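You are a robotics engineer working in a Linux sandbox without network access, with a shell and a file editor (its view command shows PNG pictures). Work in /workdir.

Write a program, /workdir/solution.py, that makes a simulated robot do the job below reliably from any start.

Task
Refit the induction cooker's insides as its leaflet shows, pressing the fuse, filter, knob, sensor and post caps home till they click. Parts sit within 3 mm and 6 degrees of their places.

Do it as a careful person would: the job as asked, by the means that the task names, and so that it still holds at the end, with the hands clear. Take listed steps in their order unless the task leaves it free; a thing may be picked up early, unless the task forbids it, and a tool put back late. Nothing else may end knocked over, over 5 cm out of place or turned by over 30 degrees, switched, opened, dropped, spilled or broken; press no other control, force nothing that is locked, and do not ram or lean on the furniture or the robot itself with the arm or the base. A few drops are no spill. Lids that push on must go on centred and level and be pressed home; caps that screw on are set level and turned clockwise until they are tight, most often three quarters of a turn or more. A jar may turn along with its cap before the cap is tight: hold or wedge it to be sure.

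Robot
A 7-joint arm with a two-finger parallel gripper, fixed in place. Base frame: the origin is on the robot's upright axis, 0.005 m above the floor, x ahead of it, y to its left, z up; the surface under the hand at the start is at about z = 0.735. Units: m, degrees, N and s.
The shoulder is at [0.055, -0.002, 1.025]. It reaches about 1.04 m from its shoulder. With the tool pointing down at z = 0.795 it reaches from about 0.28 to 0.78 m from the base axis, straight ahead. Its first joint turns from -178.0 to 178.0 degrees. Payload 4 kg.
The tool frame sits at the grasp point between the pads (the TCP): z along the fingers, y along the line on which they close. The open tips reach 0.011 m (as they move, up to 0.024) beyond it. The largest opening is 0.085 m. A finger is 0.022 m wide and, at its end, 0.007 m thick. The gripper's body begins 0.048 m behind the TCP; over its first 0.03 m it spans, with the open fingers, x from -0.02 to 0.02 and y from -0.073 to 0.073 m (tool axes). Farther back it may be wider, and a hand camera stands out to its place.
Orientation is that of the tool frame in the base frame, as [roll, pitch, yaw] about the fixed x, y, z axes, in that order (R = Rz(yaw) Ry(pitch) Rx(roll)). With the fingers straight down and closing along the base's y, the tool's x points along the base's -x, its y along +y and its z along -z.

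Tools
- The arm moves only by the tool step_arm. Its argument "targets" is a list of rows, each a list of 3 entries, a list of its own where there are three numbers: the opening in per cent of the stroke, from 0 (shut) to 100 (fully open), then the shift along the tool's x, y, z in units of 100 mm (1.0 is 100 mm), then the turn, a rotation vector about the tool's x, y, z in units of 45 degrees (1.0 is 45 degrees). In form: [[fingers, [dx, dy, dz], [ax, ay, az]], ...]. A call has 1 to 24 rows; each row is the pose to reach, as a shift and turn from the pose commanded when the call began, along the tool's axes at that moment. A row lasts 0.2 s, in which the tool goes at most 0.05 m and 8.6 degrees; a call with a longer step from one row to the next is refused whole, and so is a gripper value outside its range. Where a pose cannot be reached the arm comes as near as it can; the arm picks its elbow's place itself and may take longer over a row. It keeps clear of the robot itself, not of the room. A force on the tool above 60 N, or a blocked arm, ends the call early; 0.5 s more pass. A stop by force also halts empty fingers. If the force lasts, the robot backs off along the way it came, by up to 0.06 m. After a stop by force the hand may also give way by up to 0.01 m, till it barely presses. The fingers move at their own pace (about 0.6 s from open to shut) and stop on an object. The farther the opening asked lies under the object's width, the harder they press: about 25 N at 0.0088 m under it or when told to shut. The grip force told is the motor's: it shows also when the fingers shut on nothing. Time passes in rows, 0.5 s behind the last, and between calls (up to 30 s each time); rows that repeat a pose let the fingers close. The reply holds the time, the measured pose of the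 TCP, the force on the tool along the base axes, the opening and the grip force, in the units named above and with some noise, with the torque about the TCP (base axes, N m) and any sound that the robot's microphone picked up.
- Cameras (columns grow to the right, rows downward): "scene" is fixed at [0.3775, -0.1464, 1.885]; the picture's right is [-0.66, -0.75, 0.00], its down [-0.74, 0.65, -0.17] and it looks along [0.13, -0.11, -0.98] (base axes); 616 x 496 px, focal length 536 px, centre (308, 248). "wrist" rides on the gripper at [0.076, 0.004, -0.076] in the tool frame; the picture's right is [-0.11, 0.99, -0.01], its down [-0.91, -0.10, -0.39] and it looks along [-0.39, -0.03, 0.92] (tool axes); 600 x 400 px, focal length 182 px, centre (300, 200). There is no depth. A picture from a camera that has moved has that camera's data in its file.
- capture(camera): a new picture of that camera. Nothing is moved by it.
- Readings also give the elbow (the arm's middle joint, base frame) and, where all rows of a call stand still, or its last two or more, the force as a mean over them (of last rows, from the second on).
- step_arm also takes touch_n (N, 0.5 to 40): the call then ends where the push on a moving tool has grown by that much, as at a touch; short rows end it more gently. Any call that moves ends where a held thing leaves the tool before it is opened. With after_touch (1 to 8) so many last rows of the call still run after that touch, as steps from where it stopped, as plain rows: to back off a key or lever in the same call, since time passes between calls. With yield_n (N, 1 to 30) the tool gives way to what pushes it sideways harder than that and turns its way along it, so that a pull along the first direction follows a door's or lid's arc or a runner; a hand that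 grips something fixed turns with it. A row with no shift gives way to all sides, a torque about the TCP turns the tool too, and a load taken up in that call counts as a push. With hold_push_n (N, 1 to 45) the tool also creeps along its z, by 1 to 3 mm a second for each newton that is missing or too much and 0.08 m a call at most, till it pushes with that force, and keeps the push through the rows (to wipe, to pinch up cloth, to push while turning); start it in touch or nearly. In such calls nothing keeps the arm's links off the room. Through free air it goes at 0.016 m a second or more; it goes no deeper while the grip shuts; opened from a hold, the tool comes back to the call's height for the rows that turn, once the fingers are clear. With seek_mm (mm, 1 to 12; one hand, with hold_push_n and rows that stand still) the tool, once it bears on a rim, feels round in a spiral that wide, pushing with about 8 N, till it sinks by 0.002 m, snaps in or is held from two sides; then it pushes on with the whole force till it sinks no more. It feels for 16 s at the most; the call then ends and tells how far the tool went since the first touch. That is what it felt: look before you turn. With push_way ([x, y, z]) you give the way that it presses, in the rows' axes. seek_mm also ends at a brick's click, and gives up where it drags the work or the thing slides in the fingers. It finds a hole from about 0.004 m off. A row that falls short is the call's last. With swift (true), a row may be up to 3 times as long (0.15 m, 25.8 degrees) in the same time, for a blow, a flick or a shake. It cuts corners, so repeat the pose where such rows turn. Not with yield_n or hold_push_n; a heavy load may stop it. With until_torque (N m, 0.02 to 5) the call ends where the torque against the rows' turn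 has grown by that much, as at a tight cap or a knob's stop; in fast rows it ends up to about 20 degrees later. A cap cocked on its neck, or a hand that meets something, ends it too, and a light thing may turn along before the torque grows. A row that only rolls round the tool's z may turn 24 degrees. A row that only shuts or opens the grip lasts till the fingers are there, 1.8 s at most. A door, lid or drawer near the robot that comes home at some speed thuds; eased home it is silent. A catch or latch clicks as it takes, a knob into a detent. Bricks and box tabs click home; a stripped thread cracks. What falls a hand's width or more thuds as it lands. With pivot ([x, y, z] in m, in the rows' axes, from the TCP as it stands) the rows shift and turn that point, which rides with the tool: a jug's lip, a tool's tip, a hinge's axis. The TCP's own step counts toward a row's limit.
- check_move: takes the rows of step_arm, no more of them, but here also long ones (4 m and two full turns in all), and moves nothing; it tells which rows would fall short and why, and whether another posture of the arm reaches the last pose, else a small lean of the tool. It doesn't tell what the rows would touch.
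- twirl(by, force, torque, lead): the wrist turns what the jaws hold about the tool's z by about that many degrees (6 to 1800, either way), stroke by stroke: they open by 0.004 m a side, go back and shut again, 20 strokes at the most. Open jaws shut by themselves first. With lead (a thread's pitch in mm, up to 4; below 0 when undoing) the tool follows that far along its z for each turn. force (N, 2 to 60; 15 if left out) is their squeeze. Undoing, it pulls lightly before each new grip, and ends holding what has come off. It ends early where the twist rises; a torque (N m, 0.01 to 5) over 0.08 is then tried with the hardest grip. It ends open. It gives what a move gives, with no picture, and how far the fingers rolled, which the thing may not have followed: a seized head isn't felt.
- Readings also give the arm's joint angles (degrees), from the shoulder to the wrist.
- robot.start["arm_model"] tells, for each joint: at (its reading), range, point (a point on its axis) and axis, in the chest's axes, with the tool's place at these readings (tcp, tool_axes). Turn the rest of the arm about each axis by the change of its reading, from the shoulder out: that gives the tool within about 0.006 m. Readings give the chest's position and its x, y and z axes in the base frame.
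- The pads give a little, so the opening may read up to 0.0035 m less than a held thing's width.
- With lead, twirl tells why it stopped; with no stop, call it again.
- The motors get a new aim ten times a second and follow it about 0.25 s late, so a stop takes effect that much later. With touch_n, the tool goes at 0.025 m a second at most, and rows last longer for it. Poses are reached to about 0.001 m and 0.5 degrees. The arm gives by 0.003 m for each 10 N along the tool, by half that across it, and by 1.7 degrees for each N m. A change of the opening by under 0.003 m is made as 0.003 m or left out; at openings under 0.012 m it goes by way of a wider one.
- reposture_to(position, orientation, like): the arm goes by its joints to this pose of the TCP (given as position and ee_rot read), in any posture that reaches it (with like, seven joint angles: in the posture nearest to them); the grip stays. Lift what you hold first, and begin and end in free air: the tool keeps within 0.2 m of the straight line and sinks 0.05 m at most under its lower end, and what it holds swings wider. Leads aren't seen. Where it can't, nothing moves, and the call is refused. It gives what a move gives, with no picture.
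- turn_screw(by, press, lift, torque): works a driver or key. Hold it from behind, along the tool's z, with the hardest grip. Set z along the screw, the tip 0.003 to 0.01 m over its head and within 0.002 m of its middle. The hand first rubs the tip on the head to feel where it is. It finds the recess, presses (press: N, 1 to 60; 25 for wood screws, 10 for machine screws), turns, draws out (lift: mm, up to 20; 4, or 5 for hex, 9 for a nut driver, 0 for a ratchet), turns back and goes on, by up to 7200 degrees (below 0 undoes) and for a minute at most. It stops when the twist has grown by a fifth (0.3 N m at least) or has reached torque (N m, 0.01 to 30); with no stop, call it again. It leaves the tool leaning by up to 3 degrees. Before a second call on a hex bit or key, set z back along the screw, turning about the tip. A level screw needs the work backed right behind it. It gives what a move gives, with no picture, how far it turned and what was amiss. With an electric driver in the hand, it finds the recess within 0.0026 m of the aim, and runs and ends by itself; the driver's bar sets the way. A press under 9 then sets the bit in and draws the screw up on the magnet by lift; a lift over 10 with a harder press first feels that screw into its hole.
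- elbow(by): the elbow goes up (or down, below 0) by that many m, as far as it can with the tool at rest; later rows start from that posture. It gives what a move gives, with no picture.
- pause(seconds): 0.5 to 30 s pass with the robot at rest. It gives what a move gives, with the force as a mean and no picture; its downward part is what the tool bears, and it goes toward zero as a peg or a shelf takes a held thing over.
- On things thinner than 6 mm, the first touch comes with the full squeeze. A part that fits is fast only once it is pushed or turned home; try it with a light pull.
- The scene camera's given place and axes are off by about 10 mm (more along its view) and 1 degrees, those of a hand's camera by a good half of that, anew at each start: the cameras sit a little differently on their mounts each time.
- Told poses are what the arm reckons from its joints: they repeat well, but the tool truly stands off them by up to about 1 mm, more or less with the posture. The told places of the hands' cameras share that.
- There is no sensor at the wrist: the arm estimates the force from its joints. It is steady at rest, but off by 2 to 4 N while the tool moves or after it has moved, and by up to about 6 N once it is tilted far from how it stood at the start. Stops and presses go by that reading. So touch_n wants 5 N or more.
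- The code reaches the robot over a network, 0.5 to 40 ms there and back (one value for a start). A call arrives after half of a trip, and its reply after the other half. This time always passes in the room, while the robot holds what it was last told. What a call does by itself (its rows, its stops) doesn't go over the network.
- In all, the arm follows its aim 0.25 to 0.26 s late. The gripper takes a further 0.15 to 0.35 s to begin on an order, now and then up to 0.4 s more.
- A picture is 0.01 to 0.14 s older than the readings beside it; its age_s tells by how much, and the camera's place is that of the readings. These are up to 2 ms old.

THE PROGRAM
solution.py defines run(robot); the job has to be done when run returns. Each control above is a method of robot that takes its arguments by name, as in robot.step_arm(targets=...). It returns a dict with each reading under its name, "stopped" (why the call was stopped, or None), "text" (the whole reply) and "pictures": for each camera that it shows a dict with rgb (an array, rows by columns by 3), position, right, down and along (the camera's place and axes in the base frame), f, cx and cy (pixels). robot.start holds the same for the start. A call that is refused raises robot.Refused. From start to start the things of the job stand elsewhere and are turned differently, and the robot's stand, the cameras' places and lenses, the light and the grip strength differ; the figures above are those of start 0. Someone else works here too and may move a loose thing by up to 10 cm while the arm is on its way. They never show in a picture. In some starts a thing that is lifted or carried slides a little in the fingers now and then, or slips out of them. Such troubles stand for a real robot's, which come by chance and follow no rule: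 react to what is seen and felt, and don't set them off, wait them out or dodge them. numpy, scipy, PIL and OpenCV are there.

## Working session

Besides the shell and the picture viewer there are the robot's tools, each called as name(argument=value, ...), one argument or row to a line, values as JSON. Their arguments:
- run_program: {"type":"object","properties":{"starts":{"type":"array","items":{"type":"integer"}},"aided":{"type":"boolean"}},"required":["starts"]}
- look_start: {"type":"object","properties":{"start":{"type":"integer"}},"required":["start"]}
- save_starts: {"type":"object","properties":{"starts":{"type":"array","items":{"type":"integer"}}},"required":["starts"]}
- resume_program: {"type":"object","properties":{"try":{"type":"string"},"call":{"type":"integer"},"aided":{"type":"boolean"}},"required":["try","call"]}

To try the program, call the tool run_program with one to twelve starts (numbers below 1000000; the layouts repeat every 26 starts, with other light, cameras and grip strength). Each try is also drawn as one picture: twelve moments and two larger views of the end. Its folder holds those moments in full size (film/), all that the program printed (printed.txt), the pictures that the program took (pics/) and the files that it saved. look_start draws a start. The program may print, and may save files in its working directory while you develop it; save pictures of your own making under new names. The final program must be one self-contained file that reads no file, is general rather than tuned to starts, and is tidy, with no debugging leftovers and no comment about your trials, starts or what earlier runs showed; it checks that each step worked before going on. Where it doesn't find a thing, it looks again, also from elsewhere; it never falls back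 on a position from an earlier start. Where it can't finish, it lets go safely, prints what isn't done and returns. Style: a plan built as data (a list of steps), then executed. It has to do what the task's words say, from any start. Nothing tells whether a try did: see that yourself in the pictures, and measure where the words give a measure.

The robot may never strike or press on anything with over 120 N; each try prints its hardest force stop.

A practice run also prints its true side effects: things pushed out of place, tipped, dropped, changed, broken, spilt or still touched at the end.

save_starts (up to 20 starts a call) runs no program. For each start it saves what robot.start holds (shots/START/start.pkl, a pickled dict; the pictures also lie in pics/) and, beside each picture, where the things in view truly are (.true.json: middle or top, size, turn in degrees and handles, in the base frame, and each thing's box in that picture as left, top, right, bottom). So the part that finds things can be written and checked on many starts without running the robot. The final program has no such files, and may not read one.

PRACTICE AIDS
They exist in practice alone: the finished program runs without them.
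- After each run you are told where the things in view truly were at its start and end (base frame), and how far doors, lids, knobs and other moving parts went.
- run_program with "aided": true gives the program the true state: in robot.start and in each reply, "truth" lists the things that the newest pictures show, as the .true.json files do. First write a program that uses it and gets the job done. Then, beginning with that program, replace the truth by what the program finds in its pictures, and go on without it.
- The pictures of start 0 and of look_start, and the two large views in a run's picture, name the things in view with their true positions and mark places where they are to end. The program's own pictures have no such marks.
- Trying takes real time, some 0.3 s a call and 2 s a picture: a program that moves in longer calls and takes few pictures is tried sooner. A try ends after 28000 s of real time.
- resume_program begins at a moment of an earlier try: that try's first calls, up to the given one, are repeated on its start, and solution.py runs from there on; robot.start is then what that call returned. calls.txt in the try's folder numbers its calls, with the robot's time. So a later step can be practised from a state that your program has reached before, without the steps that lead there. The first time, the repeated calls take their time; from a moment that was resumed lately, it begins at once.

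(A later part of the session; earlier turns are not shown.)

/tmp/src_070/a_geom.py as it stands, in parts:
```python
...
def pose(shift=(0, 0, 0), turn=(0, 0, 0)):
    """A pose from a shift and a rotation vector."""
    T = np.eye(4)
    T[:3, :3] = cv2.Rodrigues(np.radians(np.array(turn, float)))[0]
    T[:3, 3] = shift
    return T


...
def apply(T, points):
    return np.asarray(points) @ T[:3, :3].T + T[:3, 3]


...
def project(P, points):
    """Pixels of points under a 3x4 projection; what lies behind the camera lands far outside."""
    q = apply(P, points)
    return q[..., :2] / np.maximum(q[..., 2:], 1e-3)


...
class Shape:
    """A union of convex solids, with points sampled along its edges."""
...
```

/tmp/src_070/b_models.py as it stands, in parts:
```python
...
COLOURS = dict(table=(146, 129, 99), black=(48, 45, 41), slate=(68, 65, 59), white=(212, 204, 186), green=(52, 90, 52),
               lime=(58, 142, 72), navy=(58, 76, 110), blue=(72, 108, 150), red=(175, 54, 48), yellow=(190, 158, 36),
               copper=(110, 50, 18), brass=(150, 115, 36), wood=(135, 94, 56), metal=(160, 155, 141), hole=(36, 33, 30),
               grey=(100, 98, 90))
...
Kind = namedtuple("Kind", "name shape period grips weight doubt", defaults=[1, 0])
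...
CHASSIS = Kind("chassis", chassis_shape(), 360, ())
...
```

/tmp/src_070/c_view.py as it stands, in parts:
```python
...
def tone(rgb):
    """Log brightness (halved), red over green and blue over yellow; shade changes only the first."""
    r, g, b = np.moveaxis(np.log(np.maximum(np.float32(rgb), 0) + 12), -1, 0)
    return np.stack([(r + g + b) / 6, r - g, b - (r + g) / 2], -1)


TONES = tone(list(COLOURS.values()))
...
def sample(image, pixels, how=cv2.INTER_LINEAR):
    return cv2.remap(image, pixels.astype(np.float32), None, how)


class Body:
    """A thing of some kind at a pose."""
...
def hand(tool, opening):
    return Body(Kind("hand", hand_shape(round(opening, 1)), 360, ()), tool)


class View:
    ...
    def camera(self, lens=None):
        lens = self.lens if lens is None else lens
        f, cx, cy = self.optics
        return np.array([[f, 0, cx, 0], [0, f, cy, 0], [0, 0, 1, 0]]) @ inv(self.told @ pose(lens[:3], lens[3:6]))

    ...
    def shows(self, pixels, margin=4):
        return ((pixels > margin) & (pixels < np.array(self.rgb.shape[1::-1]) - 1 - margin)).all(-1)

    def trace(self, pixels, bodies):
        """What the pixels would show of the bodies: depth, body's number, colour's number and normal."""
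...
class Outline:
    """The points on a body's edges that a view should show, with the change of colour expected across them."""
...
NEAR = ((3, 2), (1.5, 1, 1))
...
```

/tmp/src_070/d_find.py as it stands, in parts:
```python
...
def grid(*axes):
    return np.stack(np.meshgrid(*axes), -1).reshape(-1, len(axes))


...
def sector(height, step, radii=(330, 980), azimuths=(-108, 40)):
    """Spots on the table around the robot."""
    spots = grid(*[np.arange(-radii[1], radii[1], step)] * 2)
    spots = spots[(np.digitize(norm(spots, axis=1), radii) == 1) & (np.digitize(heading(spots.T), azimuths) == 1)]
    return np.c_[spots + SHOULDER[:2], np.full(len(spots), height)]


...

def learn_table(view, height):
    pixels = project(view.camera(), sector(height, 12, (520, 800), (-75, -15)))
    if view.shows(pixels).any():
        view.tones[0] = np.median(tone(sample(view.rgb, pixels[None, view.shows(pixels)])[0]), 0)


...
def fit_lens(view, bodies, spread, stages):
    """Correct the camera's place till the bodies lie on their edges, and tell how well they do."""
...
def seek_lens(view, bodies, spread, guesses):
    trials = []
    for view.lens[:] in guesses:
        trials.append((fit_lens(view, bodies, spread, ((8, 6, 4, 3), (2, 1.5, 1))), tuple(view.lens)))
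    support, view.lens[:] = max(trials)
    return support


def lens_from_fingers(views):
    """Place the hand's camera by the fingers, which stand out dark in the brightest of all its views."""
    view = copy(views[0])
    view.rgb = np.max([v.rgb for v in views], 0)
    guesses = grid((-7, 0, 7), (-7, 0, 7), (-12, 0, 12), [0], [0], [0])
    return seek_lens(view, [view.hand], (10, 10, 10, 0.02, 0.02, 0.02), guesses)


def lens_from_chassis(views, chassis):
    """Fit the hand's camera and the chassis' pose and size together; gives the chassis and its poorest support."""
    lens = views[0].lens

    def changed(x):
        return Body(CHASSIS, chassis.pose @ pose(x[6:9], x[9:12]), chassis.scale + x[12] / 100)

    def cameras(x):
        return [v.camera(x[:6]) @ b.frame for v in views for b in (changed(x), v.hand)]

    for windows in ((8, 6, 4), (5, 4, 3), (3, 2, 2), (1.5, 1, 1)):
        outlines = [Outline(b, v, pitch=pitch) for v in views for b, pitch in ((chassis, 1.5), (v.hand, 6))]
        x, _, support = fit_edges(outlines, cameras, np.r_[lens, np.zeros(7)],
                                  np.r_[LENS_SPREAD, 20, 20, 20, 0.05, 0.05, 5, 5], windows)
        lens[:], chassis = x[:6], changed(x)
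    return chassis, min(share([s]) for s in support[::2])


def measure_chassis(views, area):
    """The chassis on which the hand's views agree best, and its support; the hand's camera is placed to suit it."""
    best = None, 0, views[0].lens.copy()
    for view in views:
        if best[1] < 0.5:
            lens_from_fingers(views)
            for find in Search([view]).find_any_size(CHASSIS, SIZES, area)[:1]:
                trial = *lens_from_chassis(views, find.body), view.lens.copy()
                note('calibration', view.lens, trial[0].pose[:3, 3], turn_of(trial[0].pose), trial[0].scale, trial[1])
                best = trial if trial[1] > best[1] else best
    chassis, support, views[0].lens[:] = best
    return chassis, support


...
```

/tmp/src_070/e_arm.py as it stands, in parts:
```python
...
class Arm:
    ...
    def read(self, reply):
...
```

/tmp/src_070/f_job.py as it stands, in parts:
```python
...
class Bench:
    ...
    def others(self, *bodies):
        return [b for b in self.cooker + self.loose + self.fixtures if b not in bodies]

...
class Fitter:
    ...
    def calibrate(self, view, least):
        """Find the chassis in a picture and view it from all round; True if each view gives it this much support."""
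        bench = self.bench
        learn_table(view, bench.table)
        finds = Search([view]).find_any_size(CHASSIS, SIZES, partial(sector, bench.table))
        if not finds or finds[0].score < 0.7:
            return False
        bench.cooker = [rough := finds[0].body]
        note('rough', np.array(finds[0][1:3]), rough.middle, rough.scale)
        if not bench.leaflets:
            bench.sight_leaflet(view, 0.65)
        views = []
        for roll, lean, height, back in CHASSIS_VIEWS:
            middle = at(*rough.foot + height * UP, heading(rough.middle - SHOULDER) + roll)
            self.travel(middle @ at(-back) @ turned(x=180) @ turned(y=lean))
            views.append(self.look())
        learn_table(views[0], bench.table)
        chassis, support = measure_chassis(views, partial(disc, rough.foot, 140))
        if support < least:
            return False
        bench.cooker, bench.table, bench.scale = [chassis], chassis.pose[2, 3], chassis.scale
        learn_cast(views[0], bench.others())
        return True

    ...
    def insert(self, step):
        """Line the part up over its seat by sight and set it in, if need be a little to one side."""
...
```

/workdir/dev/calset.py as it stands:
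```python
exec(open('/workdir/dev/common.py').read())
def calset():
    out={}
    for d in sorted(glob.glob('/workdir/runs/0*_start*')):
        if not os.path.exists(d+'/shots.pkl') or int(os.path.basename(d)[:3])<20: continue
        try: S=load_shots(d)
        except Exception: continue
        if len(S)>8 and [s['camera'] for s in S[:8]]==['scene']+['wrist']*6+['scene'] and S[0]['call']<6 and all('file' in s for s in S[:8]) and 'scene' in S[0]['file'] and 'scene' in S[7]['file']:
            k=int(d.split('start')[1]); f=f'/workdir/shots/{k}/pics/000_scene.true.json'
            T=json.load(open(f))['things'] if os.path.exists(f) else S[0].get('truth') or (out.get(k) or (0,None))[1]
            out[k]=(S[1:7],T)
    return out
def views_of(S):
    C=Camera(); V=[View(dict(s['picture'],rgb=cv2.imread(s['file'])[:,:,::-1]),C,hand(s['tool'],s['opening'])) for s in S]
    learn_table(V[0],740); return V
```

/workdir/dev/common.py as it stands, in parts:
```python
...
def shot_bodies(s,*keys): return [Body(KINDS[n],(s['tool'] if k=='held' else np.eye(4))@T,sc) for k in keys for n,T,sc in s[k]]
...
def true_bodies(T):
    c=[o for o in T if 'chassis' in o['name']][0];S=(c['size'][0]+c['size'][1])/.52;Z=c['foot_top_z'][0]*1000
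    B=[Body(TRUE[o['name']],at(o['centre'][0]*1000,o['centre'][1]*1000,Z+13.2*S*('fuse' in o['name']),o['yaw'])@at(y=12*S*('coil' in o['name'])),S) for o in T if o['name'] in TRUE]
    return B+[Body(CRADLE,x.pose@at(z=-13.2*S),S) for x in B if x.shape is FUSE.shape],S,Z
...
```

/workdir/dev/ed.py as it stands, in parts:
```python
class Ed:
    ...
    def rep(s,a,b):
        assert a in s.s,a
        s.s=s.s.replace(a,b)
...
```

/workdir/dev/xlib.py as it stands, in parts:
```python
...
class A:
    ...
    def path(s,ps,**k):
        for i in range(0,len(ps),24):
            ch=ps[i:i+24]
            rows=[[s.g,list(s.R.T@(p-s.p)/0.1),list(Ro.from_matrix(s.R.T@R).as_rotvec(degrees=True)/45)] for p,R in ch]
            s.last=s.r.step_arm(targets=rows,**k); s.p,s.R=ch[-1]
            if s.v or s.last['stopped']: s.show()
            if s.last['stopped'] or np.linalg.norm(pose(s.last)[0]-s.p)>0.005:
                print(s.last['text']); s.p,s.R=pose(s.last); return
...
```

View /workdir/v/a.png

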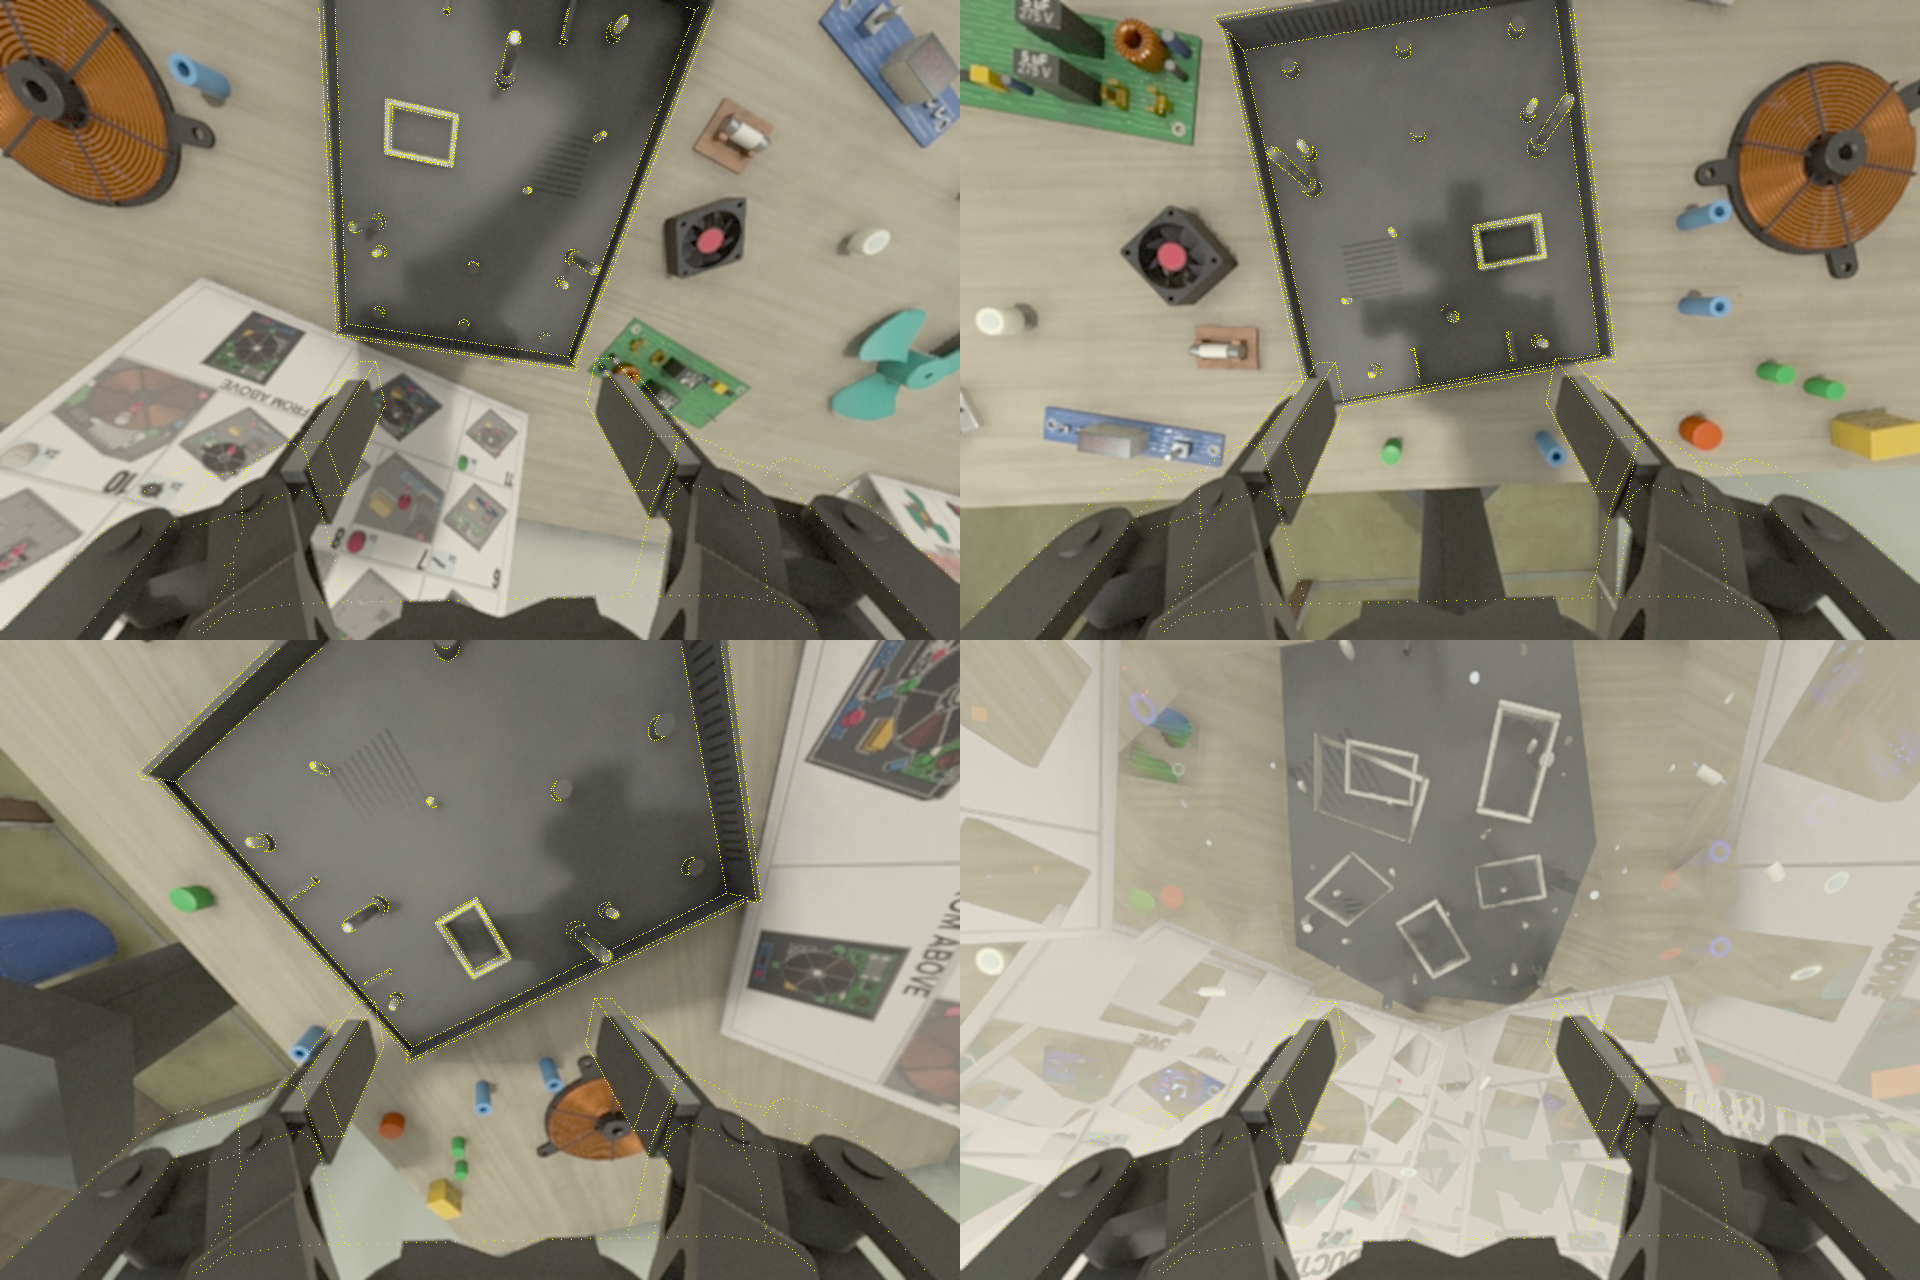

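```bash
cd /workdir && export OMP_NUM_THREADS=1; grep -n "tones" src/*.py; sed -n '/^def sector/,/^$/p;/^def disc/,/^$/p' src/*.py; sed -n '/^class Backdrop/,/^class Search/p' src/d_find.py; grep -n -A6 "^COLOURS" src/*.py; cat > /tmp/a.py <<'EOF'
exec(open('/workdir/dev/calset.py').read())
CS=pickle.load(open('/tmp/calset.pkl','rb'))
print(TONES[0],TONES[list(COLOURS).index('black')])
print(sorted((round(float(views_of(S)[0].tones[0,0]),2),k) for k,(S,T) in CS.items()))
EOF
python3 /tmp/a.py
```

```text
src/c_view.py:22:        self.lens, self.tones = np.zeros(6), TONES.copy()
src/c_view.py:106:        self.rgb, self.lens, self.tones, self.hand = np.float32(picture["rgb"]), camera.lens, camera.tones, gripper
src/c_view.py:158:        self.contrast = np.subtract(*view.tones[colour[:, keep]])
src/c_view.py:173:        tones = tone(profile)
src/c_view.py:174:        alike = (unit(tones[:, 4:] - tones[:, :-4]) * unit(self.contrast)[:, None]).sum(2)
src/d_find.py:5:Patch = namedtuple("Patch", "points tones inside")
src/d_find.py:78:        self.background = np.tile(np.float32([*view.tones[0], 1e5]), (*view.rgb.shape[:2], 1))
src/d_find.py:86:            depth, tones = self.render(pixels + 0.5, [body])
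src/d_find.py:89:                self.background[pixels[front, 1] + dv, pixels[front, 0] + du] = np.c_[tones, depth][front]
src/d_find.py:94:        return depth, self.view.tones[colour] - np.outer((owner >= 0) * (1 - abs(normal[:, 2])), (SIDE_SHADE, 0, 0))
src/d_find.py:107:        return Patch(np.c_[grid(xs, ys), heights][keep] - body.middle, self.view.tones[colour[keep]], inside[keep])
src/d_find.py:118:        depth, tones = self.render(grid(xs, ys), [body])
src/d_find.py:122:        return Patch(points[keep] - body.middle, tones[keep], inside[keep])
src/d_find.py:140:            a, b = seen[..., k] * visible, (np.float32(patch.tones[:, k]) - behind[..., k]) * own
src/d_find.py:150:        points, shades = patch.points[patch.inside], patch.tones[patch.inside, 0]
src/d_find.py:287:        view.tones[0] = np.median(tone(sample(view.rgb, pixels[None, view.shows(pixels)])[0]), 0)
src/d_find.py:295:    view.tones[1:] += np.mean(casts or [0], 0) * np.array([0.5, 1, 1])
def sector(height, step, radii=(330, 980), azimuths=(-108, 40)):
    """Spots on the table around the robot."""
    spots = grid(*[np.arange(-radii[1], radii[1], step)] * 2)
    spots = spots[(np.digitize(norm(spots, axis=1), radii) == 1) & (np.digitize(heading(spots.T), azimuths) == 1)]
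    return np.c_[spots + SHOULDER[:2], np.full(len(spots), height)]

def disc(middle, radius, step):
    spots = grid(*[np.arange(-(radius // step), radius // step + 1) * step] * 2, [0])
    return middle + spots[norm(spots, axis=1) <= radius]

class Backdrop:
    """A picture, set against what the table and the known bodies account for."""

    def __init__(self, view, known):
        self.view = view
        self.seen = tone(cv2.GaussianBlur(view.rgb, (0, 0), 0.6))
        self.background = np.tile(np.float32([*view.tones[0], 1e5]), (*view.rgb.shape[:2], 1))
        self.add(*known, *[view.hand] * bool(view.hand))

    def add(self, *bodies):
        rows, columns = self.view.rgb.shape[:2]
        for body in bodies:
            corners = np.clip(project(self.view.camera(), body.corners), 0, (columns - 1, rows - 1)).astype(int)
            pixels = grid(*[np.arange(low, high, 2) for low, high in zip(corners.min(0), corners.max(0))])
            depth, tones = self.render(pixels + 0.5, [body])
            front = depth < self.background[pixels[:, 1], pixels[:, 0], 3]
            for du, dv in grid((0, 1), (0, 1)):
                self.background[pixels[front, 1] + dv, pixels[front, 0] + du] = np.c_[tones, depth][front]
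        self.unexplained = self.seen - self.background[..., :3]

    def render(self, pixels, bodies):
        depth, owner, colour, normal = self.view.trace(pixels, bodies)
        return depth, self.view.tones[colour] - np.outer((owner >= 0) * (1 - abs(normal[:, 2])), (SIDE_SHADE, 0, 0))

    def plan_patch(self, body):
        """Points on and around a body, as from straight above."""
        low, high = body.corners.min(0), body.corners.max(0)
        for pitch in (np.sqrt(breadth(body) * 0.6), 1.8):
            xs, ys = (np.arange(low[k] - 2.5 * pitch, high[k] + 3 * pitch, pitch) for k in (0, 1))
            (top, colour), (bottom, _) = (plumb(body, grid(xs, ys), side) for side in (1, -1))
            inside = top > bottom
            if inside.mean() > 0.1:
                break
        keep = with_rim(inside.reshape(len(ys), -1), 2)
        heights = NearestNDInterpolator(grid(xs, ys)[inside], (top + bottom)[inside] / 2)(grid(xs, ys))
        return Patch(np.c_[grid(xs, ys), heights][keep] - body.middle, self.view.tones[colour[keep]], inside[keep])

    def seen_patch(self, body):
        """Points on and around a body, as this picture would show it."""
        view = self.view
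        corners = np.clip(project(view.camera(), body.corners), -100, 700)
        low, high, distance = corners.min(0), corners.max(0), apply(view.camera(), body.middle)[2]
        rim = np.sqrt(breadth(body)) * view.optics[0] / max(distance, 50)
        pitch = max(1, np.sqrt((high - low).prod()) / 32, np.sqrt((high - low + 2 * rim).prod()) / 100)
        rim = max(rim, 2.5 * pitch)
        xs, ys = (np.arange(low[k] - rim, high[k] + rim, pitch) for k in (0, 1))
        depth, tones = self.render(grid(xs, ys), [body])
        inside = depth < 1e4
        keep = with_rim(inside.reshape(len(ys), -1), rim / pitch) | ~inside.any()
        points = view.eye + view.rays(grid(xs, ys)) * np.where(inside, depth, distance)[:, None]
        return Patch(points[keep] - body.middle, tones[keep], inside[keep])

    def likeness(self, patch, places):
        """For each place (x, y, z, turn), how well the patch accounts for the picture there: at best 1."""
        if len(places) > 1000:
            return np.hstack([self.likeness(patch, part) for part in np.array_split(places, len(places) // 500)])
        frames = np.zeros((len(places), 4, 4))
        frames[:, :3, :3] = Rotation.from_rotvec(places[:, 3:] * UP, degrees=True).as_matrix()
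        frames[:, :3, 3], frames[:, 3, 3] = places[:, :3], 1
        points = np.float32(np.c_[patch.points, np.ones(len(patch.points))])
        u, v, depth = np.float32(self.view.camera() @ frames).swapaxes(0, 1) @ points.T
        depth = np.maximum(depth, 10)
        seen = cv2.remap(self.unexplained, u / depth, v / depth, cv2.INTER_LINEAR)
        behind = cv2.remap(self.background, u / depth, v / depth, cv2.INTER_NEAREST)
        visible = np.float32(depth < behind[..., 3] + 2)
        own, count = visible * patch.inside, visible.sum(1) + 1e-3
        alike, total = 0, 0.002 * count
        for k, allowance in enumerate((0.95, 0.75, 0.75)):
            a, b = seen[..., k] * visible, (np.float32(patch.tones[:, k]) - behind[..., k]) * own
            sum_a, sum_b = a.sum(1), b.sum(1)
            alike += 2 * ((a * b).sum(1) - allowance * sum_a * sum_b / count)
            total += (a * a + b * b).sum(1) - allowance * (sum_a ** 2 + sum_b ** 2) / count
        return alike / total * np.minimum(1, own.sum(1) / (0.5 * patch.inside.sum() + 1e-3))

    def correlation(self, patch, places):
        """For each place, how far the picture there is light and dark as the body is, whatever the exposure."""
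        if len(places) > 1000:
            return np.hstack([self.correlation(patch, part) for part in np.array_split(places, len(places) // 500)])
        points, shades = patch.points[patch.inside], patch.tones[patch.inside, 0]
        pixels = np.array([project(self.view.camera() @ at(*place), points) for place in places])
        shown, seen = self.view.shows(pixels, 0), sample(self.seen[..., 0], pixels)
        seen = shown * (seen - (seen * shown).sum(1, keepdims=True) / (shown.sum(1, keepdims=True) + 1e-3))
        return seen @ unit(shades - shades.mean()) / (norm(seen, axis=1) + 0.02 * np.sqrt(len(points)))

    def by_stripes(self, body, area, count):
        """Poses of the heat sink at which the picture has the stripes of its fins."""
        spots, pitch = area(6), FIN_PITCH * body.scale
        low, high = spots.min(0) - 40, spots.max(0) + 40
        xs, ys = (np.arange(low[k], high[k], 2) for k in (0, 1))
        plane = grid(xs, ys, [np.median(spots[:, 2]) + 2 * body.middle[2]]).reshape(len(ys), -1, 3)
        pixels = project(self.view.camera(), plane)
        flat = sample(self.seen[..., 0], pixels)
        bare = (sample(self.background[..., 3], pixels, cv2.INTER_NEAREST) > apply(self.view.camera(), plane)[..., 2])
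        flat = np.tanh(12 * (cv2.GaussianBlur(flat, (0, 0), 0.5) - cv2.GaussianBlur(flat, (0, 0), 1.5))) * bare
        column, row = np.round((spots - low)[:, :2] / 2).astype(int).T
        places, scores = [], []
        for turn in range(0, 180, 5):
            way = at(yaw=turn)[:3, 0]
            wave = np.complex64(flat * np.exp(2j * np.pi * np.float32(plane @ way / pitch)))
            wave = cv2.GaussianBlur(np.dstack([wave.real, wave.imag]), (0, 0), 6)[row, column] @ (1, 1j)
            onto_gap = wrap((np.angle(wave) / (2 * np.pi) + 0.5) * pitch - spots @ way, pitch)
            places.append(np.c_[spots + np.outer(onto_gap, way) + (0, 0, body.middle[2]), np.full(len(spots), turn)])
            scores.append(abs(wave))
        for place in peaks(np.vstack(places), np.hstack(scores), 40, 30, count):
            for shift in np.arange(-1, 1.1, 0.5) * pitch:
                yield body.posed(put(body, place).pose @ at(shift))


class Search:
src/b_models.py:5:COLOURS = dict(table=(146, 129, 99), black=(48, 45, 41), slate=(68, 65, 59), white=(212, 204, 186), green=(52, 90, 52),
src/b_models.py-6-               lime=(58, 142, 72), navy=(58, 76, 110), blue=(72, 108, 150), red=(175, 54, 48), yellow=(190, 158, 36),
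src/b_models.py-7-               copper=(110, 50, 18), brass=(150, 115, 36), wood=(135, 94, 56), metal=(160, 155, 141), hole=(36, 33, 30),
src/b_models.py-8-               grey=(100, 98, 90))
src/b_models.py-9-POSTS = ((-88, 33), (88, 33), (0, -81))
src/b_models.py-10-COIL_Y = 9
src/b_models.py-11-FIN_PITCH = 6.89
[ 2.45  0.11 -0.3 ] [ 2.02  0.05 -0.1 ]
[(2.09, 40018), (2.1, 78108), (2.12, 78076), (2.14, 20284), (2.17, 40092), (2.18, 26), (2.2, 70), (2.21, 49), (2.21, 58), (2.21, 75), (2.22, 30), (2.22, 67), (2.22, 73), (2.23, 60), (2.23, 68), (2.24, 44), (2.24, 52), (2.24, 14314), (2.24, 26032), (2.24, 26086), (2.24, 26195), (2.25, 40058), (2.26, 26114), (2.27, 20146), (2.27, 26223), (2.27, 40014), (2.28, 40056), (2.28, 40072), (2.29, 54), (2.29, 62), (2.29, 20173), (2.3, 20022), (2.3, 26277), (2.31, 31), (2.31, 36), (2.31, 19994), (2.31, 26141), (2.32, 35), (2.32, 41), (2.32, 26005), (2.33, 55), (2.33, 104), (2.34, 59), (2.34, 20119), (2.34, 40005), (2.35, 34), (2.35, 50), (2.35, 63), (2.35, 20200), (2.36, 29), (2.36, 53), (2.36, 64), (2.36, 20086), (2.37, 27), (2.38, 38), (2.38, 74), (2.38, 20229), (2.39, 32), (2.39, 33), (2.4, 46), (2.4, 47), (2.4, 20227), (2.41, 51), (2.41, 2602), (2.42, 43), (2.42, 57), (2.42, 65), (2.43, 48), (2.43, 69), (2.43, 26250), (2.44, 40057), (2.45, 56), (2.45, 20257), (2.45, 40013), (2.46, 28), (2.47, 20055), (2.48, 26168), (2.49, 61), (2.5, 45), (2.5, 40099), (2.52, 25), (2.52, 42), (2.53, 72), (2.53, 40025), (2.53, 40035), (2.54, 37), (2.55, 40), (2.56, 39), (2.56, 71), (2.57, 26059), (2.58, 66)]
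```

```bash
cd /workdir && export OMP_NUM_THREADS=1; sed -n '/^def project/,/^$/p' src/a_geom.py; python3 - <<'EOF'
import sys; sys.path.insert(0,'dev')
from ed import Ed
with Ed('src/d_find.py') as e:
    e.rep('''def learn_table(view, height):
    pixels = project(view.camera(), sector(height, 12, (520, 800), (-75, -15)))
    if view.shows(pixels).any():
        view.tones[0] = np.median(tone(sample(view.rgb, pixels[None, view.shows(pixels)])[0]), 0)
''','''def learn_table(views, height, bodies=()):
    """Take the table's colour from one camera's views, where neither the hand nor the bodies hide it."""
    colours = []
    for view in views:
        pixels = project(view.camera(), sector(height, 12, (520, 800), (-75, -15)))
        pixels = np.int32(pixels[view.shows(pixels)])
        _, owner, _, _ = view.trace(pixels, [*bodies, *[view.hand] * bool(view.hand)])
        colours += [view.rgb[row, column] for column, row in pixels[owner < 0]]
    if colours:
        views[0].tones[0] = np.median(tone(colours), 0)
''')
with Ed('src/f_job.py') as e:
    e.rep("learn_table(view, bench.table)","learn_table([view], bench.table)")
    e.rep("learn_table(views[0], bench.table)","learn_table(views, bench.table, bench.others())")
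with Ed('dev/calset.py') as e:
    e.rep("learn_table(V[0],740)","learn_table(V,740,shot_bodies(S[0],'cooker','fixtures'))")
EOF
cat > /tmp/a.py <<'EOF'
exec(open('/workdir/dev/calset.py').read())
CS=pickle.load(open('/tmp/calset.pkl','rb'))
for k,(S,T) in CS.items():
    views=views_of(S);view=copy(views[0]);view.rgb=np.max([v.rgb for v in views],0)
    so=view.hand.shape.solids
    tips=Body(Kind('tips',Shape(so[:2]+so[7:9]),360,()),view.hand.pose)
    out=[]
    for b in (view.hand,tips):
        R=[]
        for g in grid((-7, 0, 7), (-7, 0, 7), (-12, 0, 12), [0], [0], [0]):
            s=seek_lens(view,[b],(10,10,10,.02,.02,.02),[g]);R.append((s,*view.lens[:3]))
        R=np.array(sorted(R)[::-1]);same=norm(R[:,1:]-R[0,1:],axis=1)<1.5
        out.append('%s n%d 2nd %.2f'%(R[0],same.sum(),max([0,*R[~same,0]])))
    print(k,'%.2f'%view.tones[0,0],*out)
EOF
timeout 570 python3 /tmp/a.py > /tmp/fing.txt; awk '{gsub(/ +/," ")}1' /tmp/fing.txt | tail -50
```

```text
def project(P, points):
    """Pixels of points under a 3x4 projection; what lies behind the camera lands far outside."""
    q = apply(P, points)
    return q[..., :2] / np.maximum(q[..., 2:], 1e-3)

66 2.64 [0.54 1.21 3.75 4.38] n2 2nd 0.26 [0.63 1.14 4.03 4.55] n5 2nd 0.51
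67 2.49 [ 0.51 -2.45 0.77 -2.79] n3 2nd 0.22 [ 0.63 -2.42 0.94 -2.57] n5 2nd 0.53
68 2.36 [ 0.35 1.62 5.18 13.71] n1 2nd 0.21 [ 0.44 1.73 4.71 14.83] n2 2nd 0.33
69 2.54 [ 0.49 -3.34 -0.53 4.88] n3 2nd 0.21 [ 0.54 -3.42 -0.49 5.07] n3 2nd 0.46
70 2.41 [ 0.27 -3.54 -2.4 -3.31] n4 2nd 0.17 [ 0.37 -3.55 -2.92 -3.09] n9 2nd 0.31
71 2.60 [ 0.61 1.3 -3.83 6.47] n2 2nd 0.30 [ 0.67 1.21 -3.58 6.53] n4 2nd 0.54
72 2.59 [ 0.48 -0.08 5.25 -0.7 ] n2 2nd 0.21 [ 0.63 -0.07 5.47 -0.69] n4 2nd 0.53
73 2.32 [ 0.36 -4.65 -0.13 -6.12] n3 2nd 0.21 [ 0.44 -4.56 0.02 -6.04] n7 2nd 0.36
74 2.50 [ 0.6 -0.78 2.88 -8.97] n2 2nd 0.39 [ 0.68 -0.84 2.85 -9.01] n5 2nd 0.42
75 2.47 [ 0.38 -4.39 5.58 -16.54] n3 2nd 0.37 [ 0.56 -3.56 5.12 -14. ] n4 2nd 0.54
2602 2.52 [ 0.42 5.07 7.43 -3.71] n2 2nd 0.29 [ 0.56 5.01 7.01 -2.86] n4 2nd 0.34
104 2.55 [ 0.42 -2.5 0.52 8.36] n1 2nd 0.23 [ 0.57 -2.45 0.27 8.69] n5 2nd 0.43
14314 2.33 [ 0.39 -0.99 1.49 2.9 ] n1 2nd 0.23 [ 0.46 -0.91 1.79 2.69] n3 2nd 0.42
19994 2.45 [ 0.33 1.76 1.04 15.73] n1 2nd 0.17 [ 0.32 1.77 1.36 15.92] n1 2nd 0.26
20022 2.42 [ 0.58 0.41 11.26 -8.25] n1 2nd 0.25 [ 0.7 0.49 11.51 -8.05] n2 2nd 0.33
20055 2.52 [ 0.4 -3.71 3.87 9.77] n3 2nd 0.23 [ 0.58 -3.73 4.21 10.04] n4 2nd 0.50
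20086 2.51 [ 0.38 4.4 -0.88 11.16] n2 2nd 0.19 [ 0.48 4.29 -1.26 11.5 ] n4 2nd 0.37
20119 2.50 [ 0.45 -2.37 3.73 4.95] n1 2nd 0.26 [ 0.59 -2.43 3.9 4.98] n3 2nd 0.49
20146 2.40 [ 0.36 1.04 -3.27 -4.4 ] n4 2nd 0.17 [ 0.45 0.92 -3.57 -3.42] n8 2nd 0.30
20173 2.44 [ 0.58 0.64 1.2 -1.16] n2 2nd 0.28 [ 0.66 0.6 1.28 -1.05] n3 2nd 0.45
20200 2.49 [ 0.59 0.45 2.12 -0.65] n2 2nd 0.29 [ 0.67 0.36 2.43 -0.56] n5 2nd 0.54
20227 2.41 [ 0.45 5.38 1.55 -1.51] n2 2nd 0.20 [ 0.49 5.43 1.39 -1.05] n4 2nd 0.41
20229 2.52 [ 0.54 -2. 1.41 9.03] n2 2nd 0.24 [ 0.58 -2.03 1.46 9.14] n5 2nd 0.38
20257 2.51 [ 0.37 -6.93 -5.55 -12.06] n1 2nd 0.32 [ 0.58 -7.12 -6.08 -11.58] n3 2nd 0.56
20284 2.37 [ 0.43 0.54 -6.78 -4.32] n2 2nd 0.18 [ 0.42 0.55 -6.59 -4.2 ] n2 2nd 0.34
26005 2.44 [ 0.49 2.02 -2.1 -13.56] n4 2nd 0.20 [ 0.65 2.23 -1.75 -13.26] n5 2nd 0.60
26032 2.36 [ 0.36 -0.77 -0.69 7.7 ] n2 2nd 0.21 [ 0.4 -0.94 -0.3 7.99] n3 2nd 0.35
26059 2.61 [ 0.43 -1.56 4.35 -11.7 ] n3 2nd 0.29 [ 0.51 -1.78 3.16 -9.18] n4 2nd 0.51
26086 2.40 [ 0.55 -0.7 3.68 -4.28] n1 2nd 0.27 [ 0.67 -0.83 3.86 -4.29] n4 2nd 0.55
26114 2.47 [ 0.48 -0.36 -2.02 -0.72] n3 2nd 0.22 [ 0.55 -0.55 -2.4 -0.11] n6 2nd 0.52
26141 2.36 [ 0.36 -0.51 0.93 9.16] n2 2nd 0.24 [ 0.45 -0.61 0.35 9.74] n3 2nd 0.41
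26168 2.59 [ 0.42 -3.01 -0.34 13.18] n3 2nd 0.17 [ 0.47 -2.97 -0.31 12.81] n5 2nd 0.31
26195 2.36 [ 0.5 0.09 -0.7 -2.85] n4 2nd 0.19 [ 0.52 0.06 -0.63 -2.97] n9 2nd 0.44
26223 2.49 [ 0.49 1.82 -3.22 10.63] n2 2nd 0.21 [ 0.58 1.92 -3.42 11.11] n2 2nd 0.41
26250 2.54 [ 0.54 -1.85 5.86 -6.41] n1 2nd 0.33 [ 0.66 -1.78 5.94 -6.17] n3 2nd 0.54
26277 2.39 [ 0.52 4.01 -3.07 -0.27] n4 2nd 0.25 [ 0.63 3.94 -2.88 -0.2 ] n4 2nd 0.42
40005 2.43 [ 0.35 -0.77 4.49 2.54] n2 2nd 0.26 [ 0.46 -0.74 4.36 2.68] n6 2nd 0.35
40013 2.45 [ 0.58 2.18 -2.31 7.06] n1 2nd 0.35 [ 0.63 2.11 -2.24 6.99] n4 2nd 0.54
40014 2.41 [ 0.35 -0.76 1.63 3.25] n1 2nd 0.18 [ 0.43 -0.84 1.83 3.2 ] n5 2nd 0.33
40018 2.26 [ 0.49 -0.08 0.85 -0.08] n2 2nd 0.25 [ 0.52 -0.25 0.85 0.2 ] n3 2nd 0.47
40025 2.55 [ 0.45 -1.18 2.07 0.38] n2 2nd 0.24 [ 0.5 -1.03 1.78 0.92] n5 2nd 0.48
40035 2.63 [ 0.4 4.23 1.37 -1.99] n3 2nd 0.24 [ 0.58 4.24 1.05 -1.46] n6 2nd 0.50
40056 2.40 [ 0.54 -0.46 -1.31 -1.77] n2 2nd 0.22 [ 0.63 -0.4 -1.47 -1.43] n3 2nd 0.55
40057 2.49 [ 0.5 -0.4 -1.56 1.11] n2 2nd 0.26 [ 0.63 -0.45 -1.53 1.03] n5 2nd 0.50
40058 2.41 [ 0.59 1.23 0.8 -9.18] n4 2nd 0.25 [ 0.71 1.24 1.01 -8.99] n7 2nd 0.56
40072 2.37 [ 0.44 2.06 -0.85 3.33] n3 2nd 0.27 [ 0.55 2.3 -0.98 2.85] n4 2nd 0.51
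40092 2.34 [ 0.46 1.63 1.52 -8.33] n1 2nd 0.32 [ 0.57 1.57 1.67 -8.55] n5 2nd 0.41
40099 2.54 [ 0.49 -3.56 1.17 -1.31] n4 2nd 0.19 [ 0.57 -3.61 1.49 -1.15] n5 2nd 0.45
78076 2.38 [ 0.28 -2.94 7.72 0.45] n1 2nd 0.27 [ 0.62 -2.95 4.64 5.87] n3 2nd 0.53
78108 2.34 [0.45 4.41 4.11 7.07] n2 2nd 0.18 [0.53 4.41 4.41 7.25] n4 2nd 0.43
```

```bash
cd /workdir && export OMP_NUM_THREADS=1; cat > /tmp/a.py <<'EOF'
exec(open('/workdir/dev/calset.py').read())
import re
CS=pickle.load(open('/tmp/calset.pkl','rb'))
old={int(l.split()[0]):[np.array(x.split(),float) for x in re.findall(r'\[(.*?)\]',l)] for l in open('/tmp/fing.txt')}
t=time.time();rows=[]
for k,(S,T) in CS.items():
    views=views_of(S);view=copy(views[0]);view.rgb=np.max([v.rgb for v in views],0)
    so=view.hand.shape.solids
    tips=Body(Kind('tips',Shape(so[:2]+so[7:9]),360,()),view.hand.pose)
    out=[]
    for b in (view.hand,tips):
        view.lens[:]=0
        o=Outline(b,view,pitch=4)
        G=grid(*[np.arange(-24,25,1.5)]*2,np.arange(-36,37,3))
        pts=apply(inv(view.told)@b.frame,o.points[o.plain])[None]-G[:,None,:3]
        px=view.optics[0]*pts[...,:2]/pts[...,2:]+view.optics[1:]
        L=cv2.GaussianBlur(tone(view.rgb)[...,0],(0,0),1)
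        ac=o.across[o.plain]*np.sign(o.contrast[o.plain,:1])
        sc=(sample(L,px+1.5*ac)-sample(L,px-1.5*ac)).mean(1)
        g=G[sc.argmax()];view.lens[:3]=g
        s=fit_lens(view,[tips],(10,10,10,.02,.02,.02),NEAR)
        out+=[sc.max(),sc[norm(G-g,axis=1)>9].max()/sc.max(),norm(g-old[k][1][1:]),s-old[k][1][0],norm(view.lens[:3]-old[k][1][1:])]
    rows.append([k]+out)
R=np.array(rows);print(time.time()-t);print(R.min(0));print(np.median(R,0));print(R.max(0))
print(R[np.argsort(-R[:,-1])[:8]])
EOF
timeout 570 python3 /tmp/a.py
```

```text
34.572595834732056
[25.    0.18  0.37  0.07 -0.29  0.    0.27  0.52  0.07 -0.14  0.  ]
[70.    0.32  0.56  1.24 -0.    0.01  0.37  0.66  1.14 -0.    0.01]
[78108.       0.44     0.93    40.82     0.02    36.04     0.49     0.83     2.65     0.01     2.82]
[[78108.       0.25     0.73     1.26    -0.       0.01     0.35     0.67     2.25    -0.1      2.82]
 [26005.       0.33     0.55     1.92    -0.05     2.45     0.33     0.72     1.92    -0.05     2.45]
 [20284.       0.29     0.68     1.6     -0.08     2.3      0.37     0.7      1.6     -0.08     2.3 ]
 [26168.       0.18     0.77     2.49    -0.01     2.26     0.36     0.6      2.49    -0.01     2.26]
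 [20055.       0.22     0.61     1.77     0.       0.02     0.36     0.74     2.43    -0.09     2.2 ]
 [   71.       0.28     0.64     1.1     -0.       0.01     0.43     0.62     2.65    -0.12     1.91]
 [   54.       0.33     0.52     1.67    -0.1      1.89     0.4      0.63     1.67    -0.1      1.89]
 [   69.       0.26     0.65     1.44    -0.08     1.88     0.34     0.67     1.44    -0.08     1.88]]
```

```bash
cd /workdir && export OMP_NUM_THREADS=1; python3 - <<'EOF'
import sys; sys.path.insert(0,'dev')
from ed import Ed
with Ed('src/d_find.py') as e:
    e.rep('''def lens_from_fingers(views):
    """Place the hand's camera by the fingers, which stand out dark in the brightest of all its views."""
    view = copy(views[0])
    view.rgb = np.max([v.rgb for v in views], 0)
    guesses = grid((-7, 0, 7), (-7, 0, 7), (-12, 0, 12), [0], [0], [0])
    return seek_lens(view, [view.hand], (10, 10, 10, 0.02, 0.02, 0.02), guesses)
''','''def pads(gripper):
    """The pieces of the hand that reach beyond the TCP."""
    solids = [solid for solid, (_, high) in zip(gripper.shape.solids, gripper.shape.boxes) if high[2] > 0]
    return Body(gripper.kind._replace(shape=Shape(solids)), gripper.pose)


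def lens_from_fingers(views):
    """Place the hand's camera by the pads, which stand out dark in the brightest of all its views."""
    view, tips = copy(views[0]), pads(views[0].hand)
    view.rgb, view.lens[:] = np.max([v.rgb for v in views], 0), 0
    outline, light = Outline(tips, view, pitch=4), cv2.GaussianBlur(tone(view.rgb)[..., 0], (0, 0), 1)
    guesses = grid(*[np.arange(-24, 25, 1.5)] * 2, np.arange(-36, 37, 3), [0], [0], [0])
    points = apply(inv(view.told) @ tips.frame, outline.points) - guesses[:, None, :3]
    pixels, outward = project(view.camera() @ view.told, points), outline.across * np.sign(outline.contrast[:, :1])
    darkness = (sample(light, pixels + 1.5 * outward) - sample(light, pixels - 1.5 * outward)).sum(1)
    return seek_lens(view, [tips], (10, 10, 10, 0.02, 0.02, 0.02), guesses[np.argsort(-darkness)[:30]])
''')
EOF
cat > dev/calt.py <<'EOF'
exec(open('/workdir/dev/calset.py').read())
import inspect,re
CS=pickle.load(open('/tmp/calset.pkl','rb'))
src=open('/workdir/src/d_find.py').read(); src=src[src.index('def lens_from_chassis'):src.index('def measure_chassis')]
VAR=[src,src.replace('(v.hand, 6)','(pads(v.hand), 6)'),src.replace('(v.hand, 6)','(pads(v.hand), 3)'),src.replace('(v.hand, 6)','(pads(v.hand), 15)')]
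out={}
for k,(S,T) in CS.items():
    views=views_of(S);fs=lens_from_fingers(views);l0=views[0].lens.copy()
    later=pickle.load(open(os.path.dirname(os.path.dirname(S[0]['file']))+'/shots.pkl','rb'))
    old=shot_bodies(later[7],'cooker')[0]; oldlens=next(s['lens'] for s in later[8:] if s['camera']=='wrist')
    tr=None
    if T:
        B,sc,Z=true_bodies(T);tr=[b for b in B if b.kind is CHASSIS][0];tr=np.r_[tr.pose[:3,3],100*sc]
    row=[np.r_[old.pose[:3,3],100*old.scale,0,oldlens]]
    for v in VAR:
        exec(v);views[0].lens[:]=l0
        c,s=lens_from_chassis(views,old);row.append(np.r_[c.pose[:3,3],100*c.scale,s,views[0].lens])
    out[k]=(tr,np.array(row),fs,l0)
pickle.dump(out,open('/tmp/calt.pkl','wb'))
EOF
timeout 570 python3 dev/calt.py; cat > /tmp/b.py <<'EOF'
import pickle,numpy as np
np.set_printoptions(precision=2,suppress=True,linewidth=200)
O=pickle.load(open('/tmp/calt.pkl','rb'))
K=[k for k,o in O.items() if o[0] is not None and abs(o[1][1,:2]-o[0][:2]).max()<5]
E=np.array([O[k][1][:,:4]-O[k][0] for k in K]);print(len(K));print(np.c_[E.mean(0),E.std(0),abs(E).max(0)])
A=np.array([o[1] for o in O.values()]);print(A[:,:,4].mean(0)*100,A[:,:,4].min(0));print(A[:,:,5:].std(0))
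print(sorted((round(o[2],2),k) for k,o in O.items())[:5])
for k in sorted(O,key=lambda k:-abs(O[k][1][0,5:8]-O[k][1][2,5:8]).max())[:7]: print(k,O[k][0]);print(O[k][1][:3])
EOF
python3 /tmp/b.py
```

```text
50
[[ 0.09  0.01  0.07  0.07  0.53  0.37  0.71  0.48  1.16  0.93  2.57  2.95]
 [ 0.09  0.    0.02  0.    0.52  0.37  0.67  0.24  1.17  0.93  2.54  0.82]
 [ 0.09  0.01  0.13 -0.06  0.53  0.37  0.67  0.24  1.24  0.91  2.37  0.72]
 [ 0.09  0.01  0.15 -0.06  0.53  0.37  0.67  0.24  1.22  0.91  2.34  0.73]
 [ 0.08  0.01  0.09 -0.08  0.53  0.37  0.74  0.21  1.25  0.9   2.93  0.59]]
[ 0.   57.88 58.11 58.05 58.15] [0.   0.04 0.03 0.04 0.03]
[[3.24 3.5  6.86 0.4  0.35 0.38]
 [3.25 3.44 6.92 0.4  0.36 0.38]
 [3.29 3.49 6.91 0.48 0.58 0.56]
 [3.21 3.51 6.9  0.49 0.4  0.4 ]
 [3.38 3.51 6.98 0.44 0.63 0.62]]
[(np.float64(0.32), 56), (np.float64(0.32), 58), (np.float64(0.32), 19994), (np.float64(0.37), 70), (np.float64(0.4), 35)]
56 [ 512. -401.  733.  105.]
[[642.51 319.1  740.    96.     0.    -3.96  -5.13   1.48   0.3    0.34   0.43]
 [642.95 319.88 723.79 103.94   0.04  -4.19  -5.18   1.51   0.26   0.48   0.4 ]
 [642.37 319.82 728.25 101.79   0.03   7.45  -2.53   4.65   0.45  -4.32   3.83]]
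78108 [ 512. -401.  733.  105.]
[[ 512.74 -400.68  734.49  107.95    0.      4.42    7.75    0.5    -0.08   -0.11   -0.13]
 [ 512.62 -400.9   732.94  104.8     0.55    4.49    3.86    7.31   -0.31   -0.16   -0.06]
 [ 512.62 -400.9   733.05  104.78    0.55    4.47    4.05    7.33   -0.27   -0.17   -0.05]]
72 None
[[ 358.13 -482.73  740.    105.      0.     -0.96    5.64   -1.29    0.3     0.3    -0.36]
 [ 370.1  -480.64  713.97  116.17    0.06   -1.37    5.77   -1.47    0.42    0.56   -0.34]
 [ 362.87 -474.2   714.52  117.39    0.07   -2.06    9.65   -2.61    2.56    0.94   -0.25]]
26059 None
[[ 351.5  -426.86  743.92   99.37    0.     -1.73    3.87  -11.18   -0.12   -0.22   -0.47]
 [ 351.5  -426.86  743.92   99.37    0.47   -1.74    3.87  -11.18   -0.12   -0.21   -0.47]
 [ 351.55 -426.85  744.22   99.23    0.47   -1.7     4.32  -10.98   -0.02   -0.21   -0.49]]
26195 None
[[ 475.35 -441.47  745.95   95.35    0.     -0.73   -0.12   -3.29    0.29    0.3    -0.22]
 [ 475.35 -441.47  745.96   95.34    0.45   -0.72   -0.13   -3.28    0.29    0.3    -0.22]
 [ 475.33 -441.41  746.17   95.13    0.47   -0.66    0.2    -2.9     0.39    0.28   -0.21]]
45 [ 433. -395.  733.   95.]
[[ 432.8  -395.63  732.77   95.12    0.     -5.3    -1.4     0.37   -1.06    0.19    0.09]
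 [ 432.8  -395.63  732.77   95.12    0.58   -5.29   -1.4     0.37   -1.06    0.19    0.09]
 [ 432.79 -395.61  732.9    95.12    0.59   -4.92   -1.17    0.37   -1.02    0.05    0.2 ]]
75 None
[[ 523.12 -475.18  747.11  108.06    0.     -4.2     4.1   -15.03   -0.59    0.66    0.83]
 [ 523.11 -475.18  747.11  108.07    0.5    -4.17    4.1   -15.05   -0.59    0.65    0.83]
 [ 523.06 -475.1   747.29  108.02    0.53   -3.83    4.34  -15.05   -0.54    0.52    1.  ]]
```

```bash
cd /workdir && export OMP_NUM_THREADS=1; python3 - <<'EOF'
import sys; sys.path.insert(0,'dev')
from ed import Ed
with Ed('src/d_find.py') as e:
    e.rep('''    best = None, 0, views[0].lens.copy()
    for view in views:
        if best[1] < 0.5:
            lens_from_fingers(views)
''','''    lens_from_fingers(views)
    best = None, 0, (by_fingers := views[0].lens.copy())
    for view in views:
        if best[1] < 0.5:
            view.lens[:] = by_fingers
''')
EOF
cat > /tmp/a.py <<'EOF'
exec(open('/workdir/dev/calset.py').read())
CS=pickle.load(open('/tmp/calset.pkl','rb'));O=pickle.load(open('/tmp/calt.pkl','rb'))
for k,(S,T) in list(CS.items())[::-1]:
    views=views_of(S);r=shot_bodies(S[0],'cooker')[0];t=time.time()
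    c,s=measure_chassis(views,partial(disc,r.foot,140))
    print(k,'%.2f %.0fs'%(s,time.time()-t),'%.2f'%abs(np.r_[c.pose[:3,3],100*c.scale]-O[k][1][1,:4]).max(),flush=True)
EOF
timeout 575 python3 /tmp/a.py > /tmp/mc.txt; wc -l /tmp/mc.txt; awk '$2<0.47||$4>0.1' /tmp/mc.txt
```

```text
71 /tmp/mc.txt
26195 0.45 21s 0.00
26032 0.42 21s 0.00
20227 0.42 21s 0.00
20086 0.05 21s 15.14
72 0.12 22s 35.04
56 0.04 26s 104.57
51 0.46 25s 0.00
```

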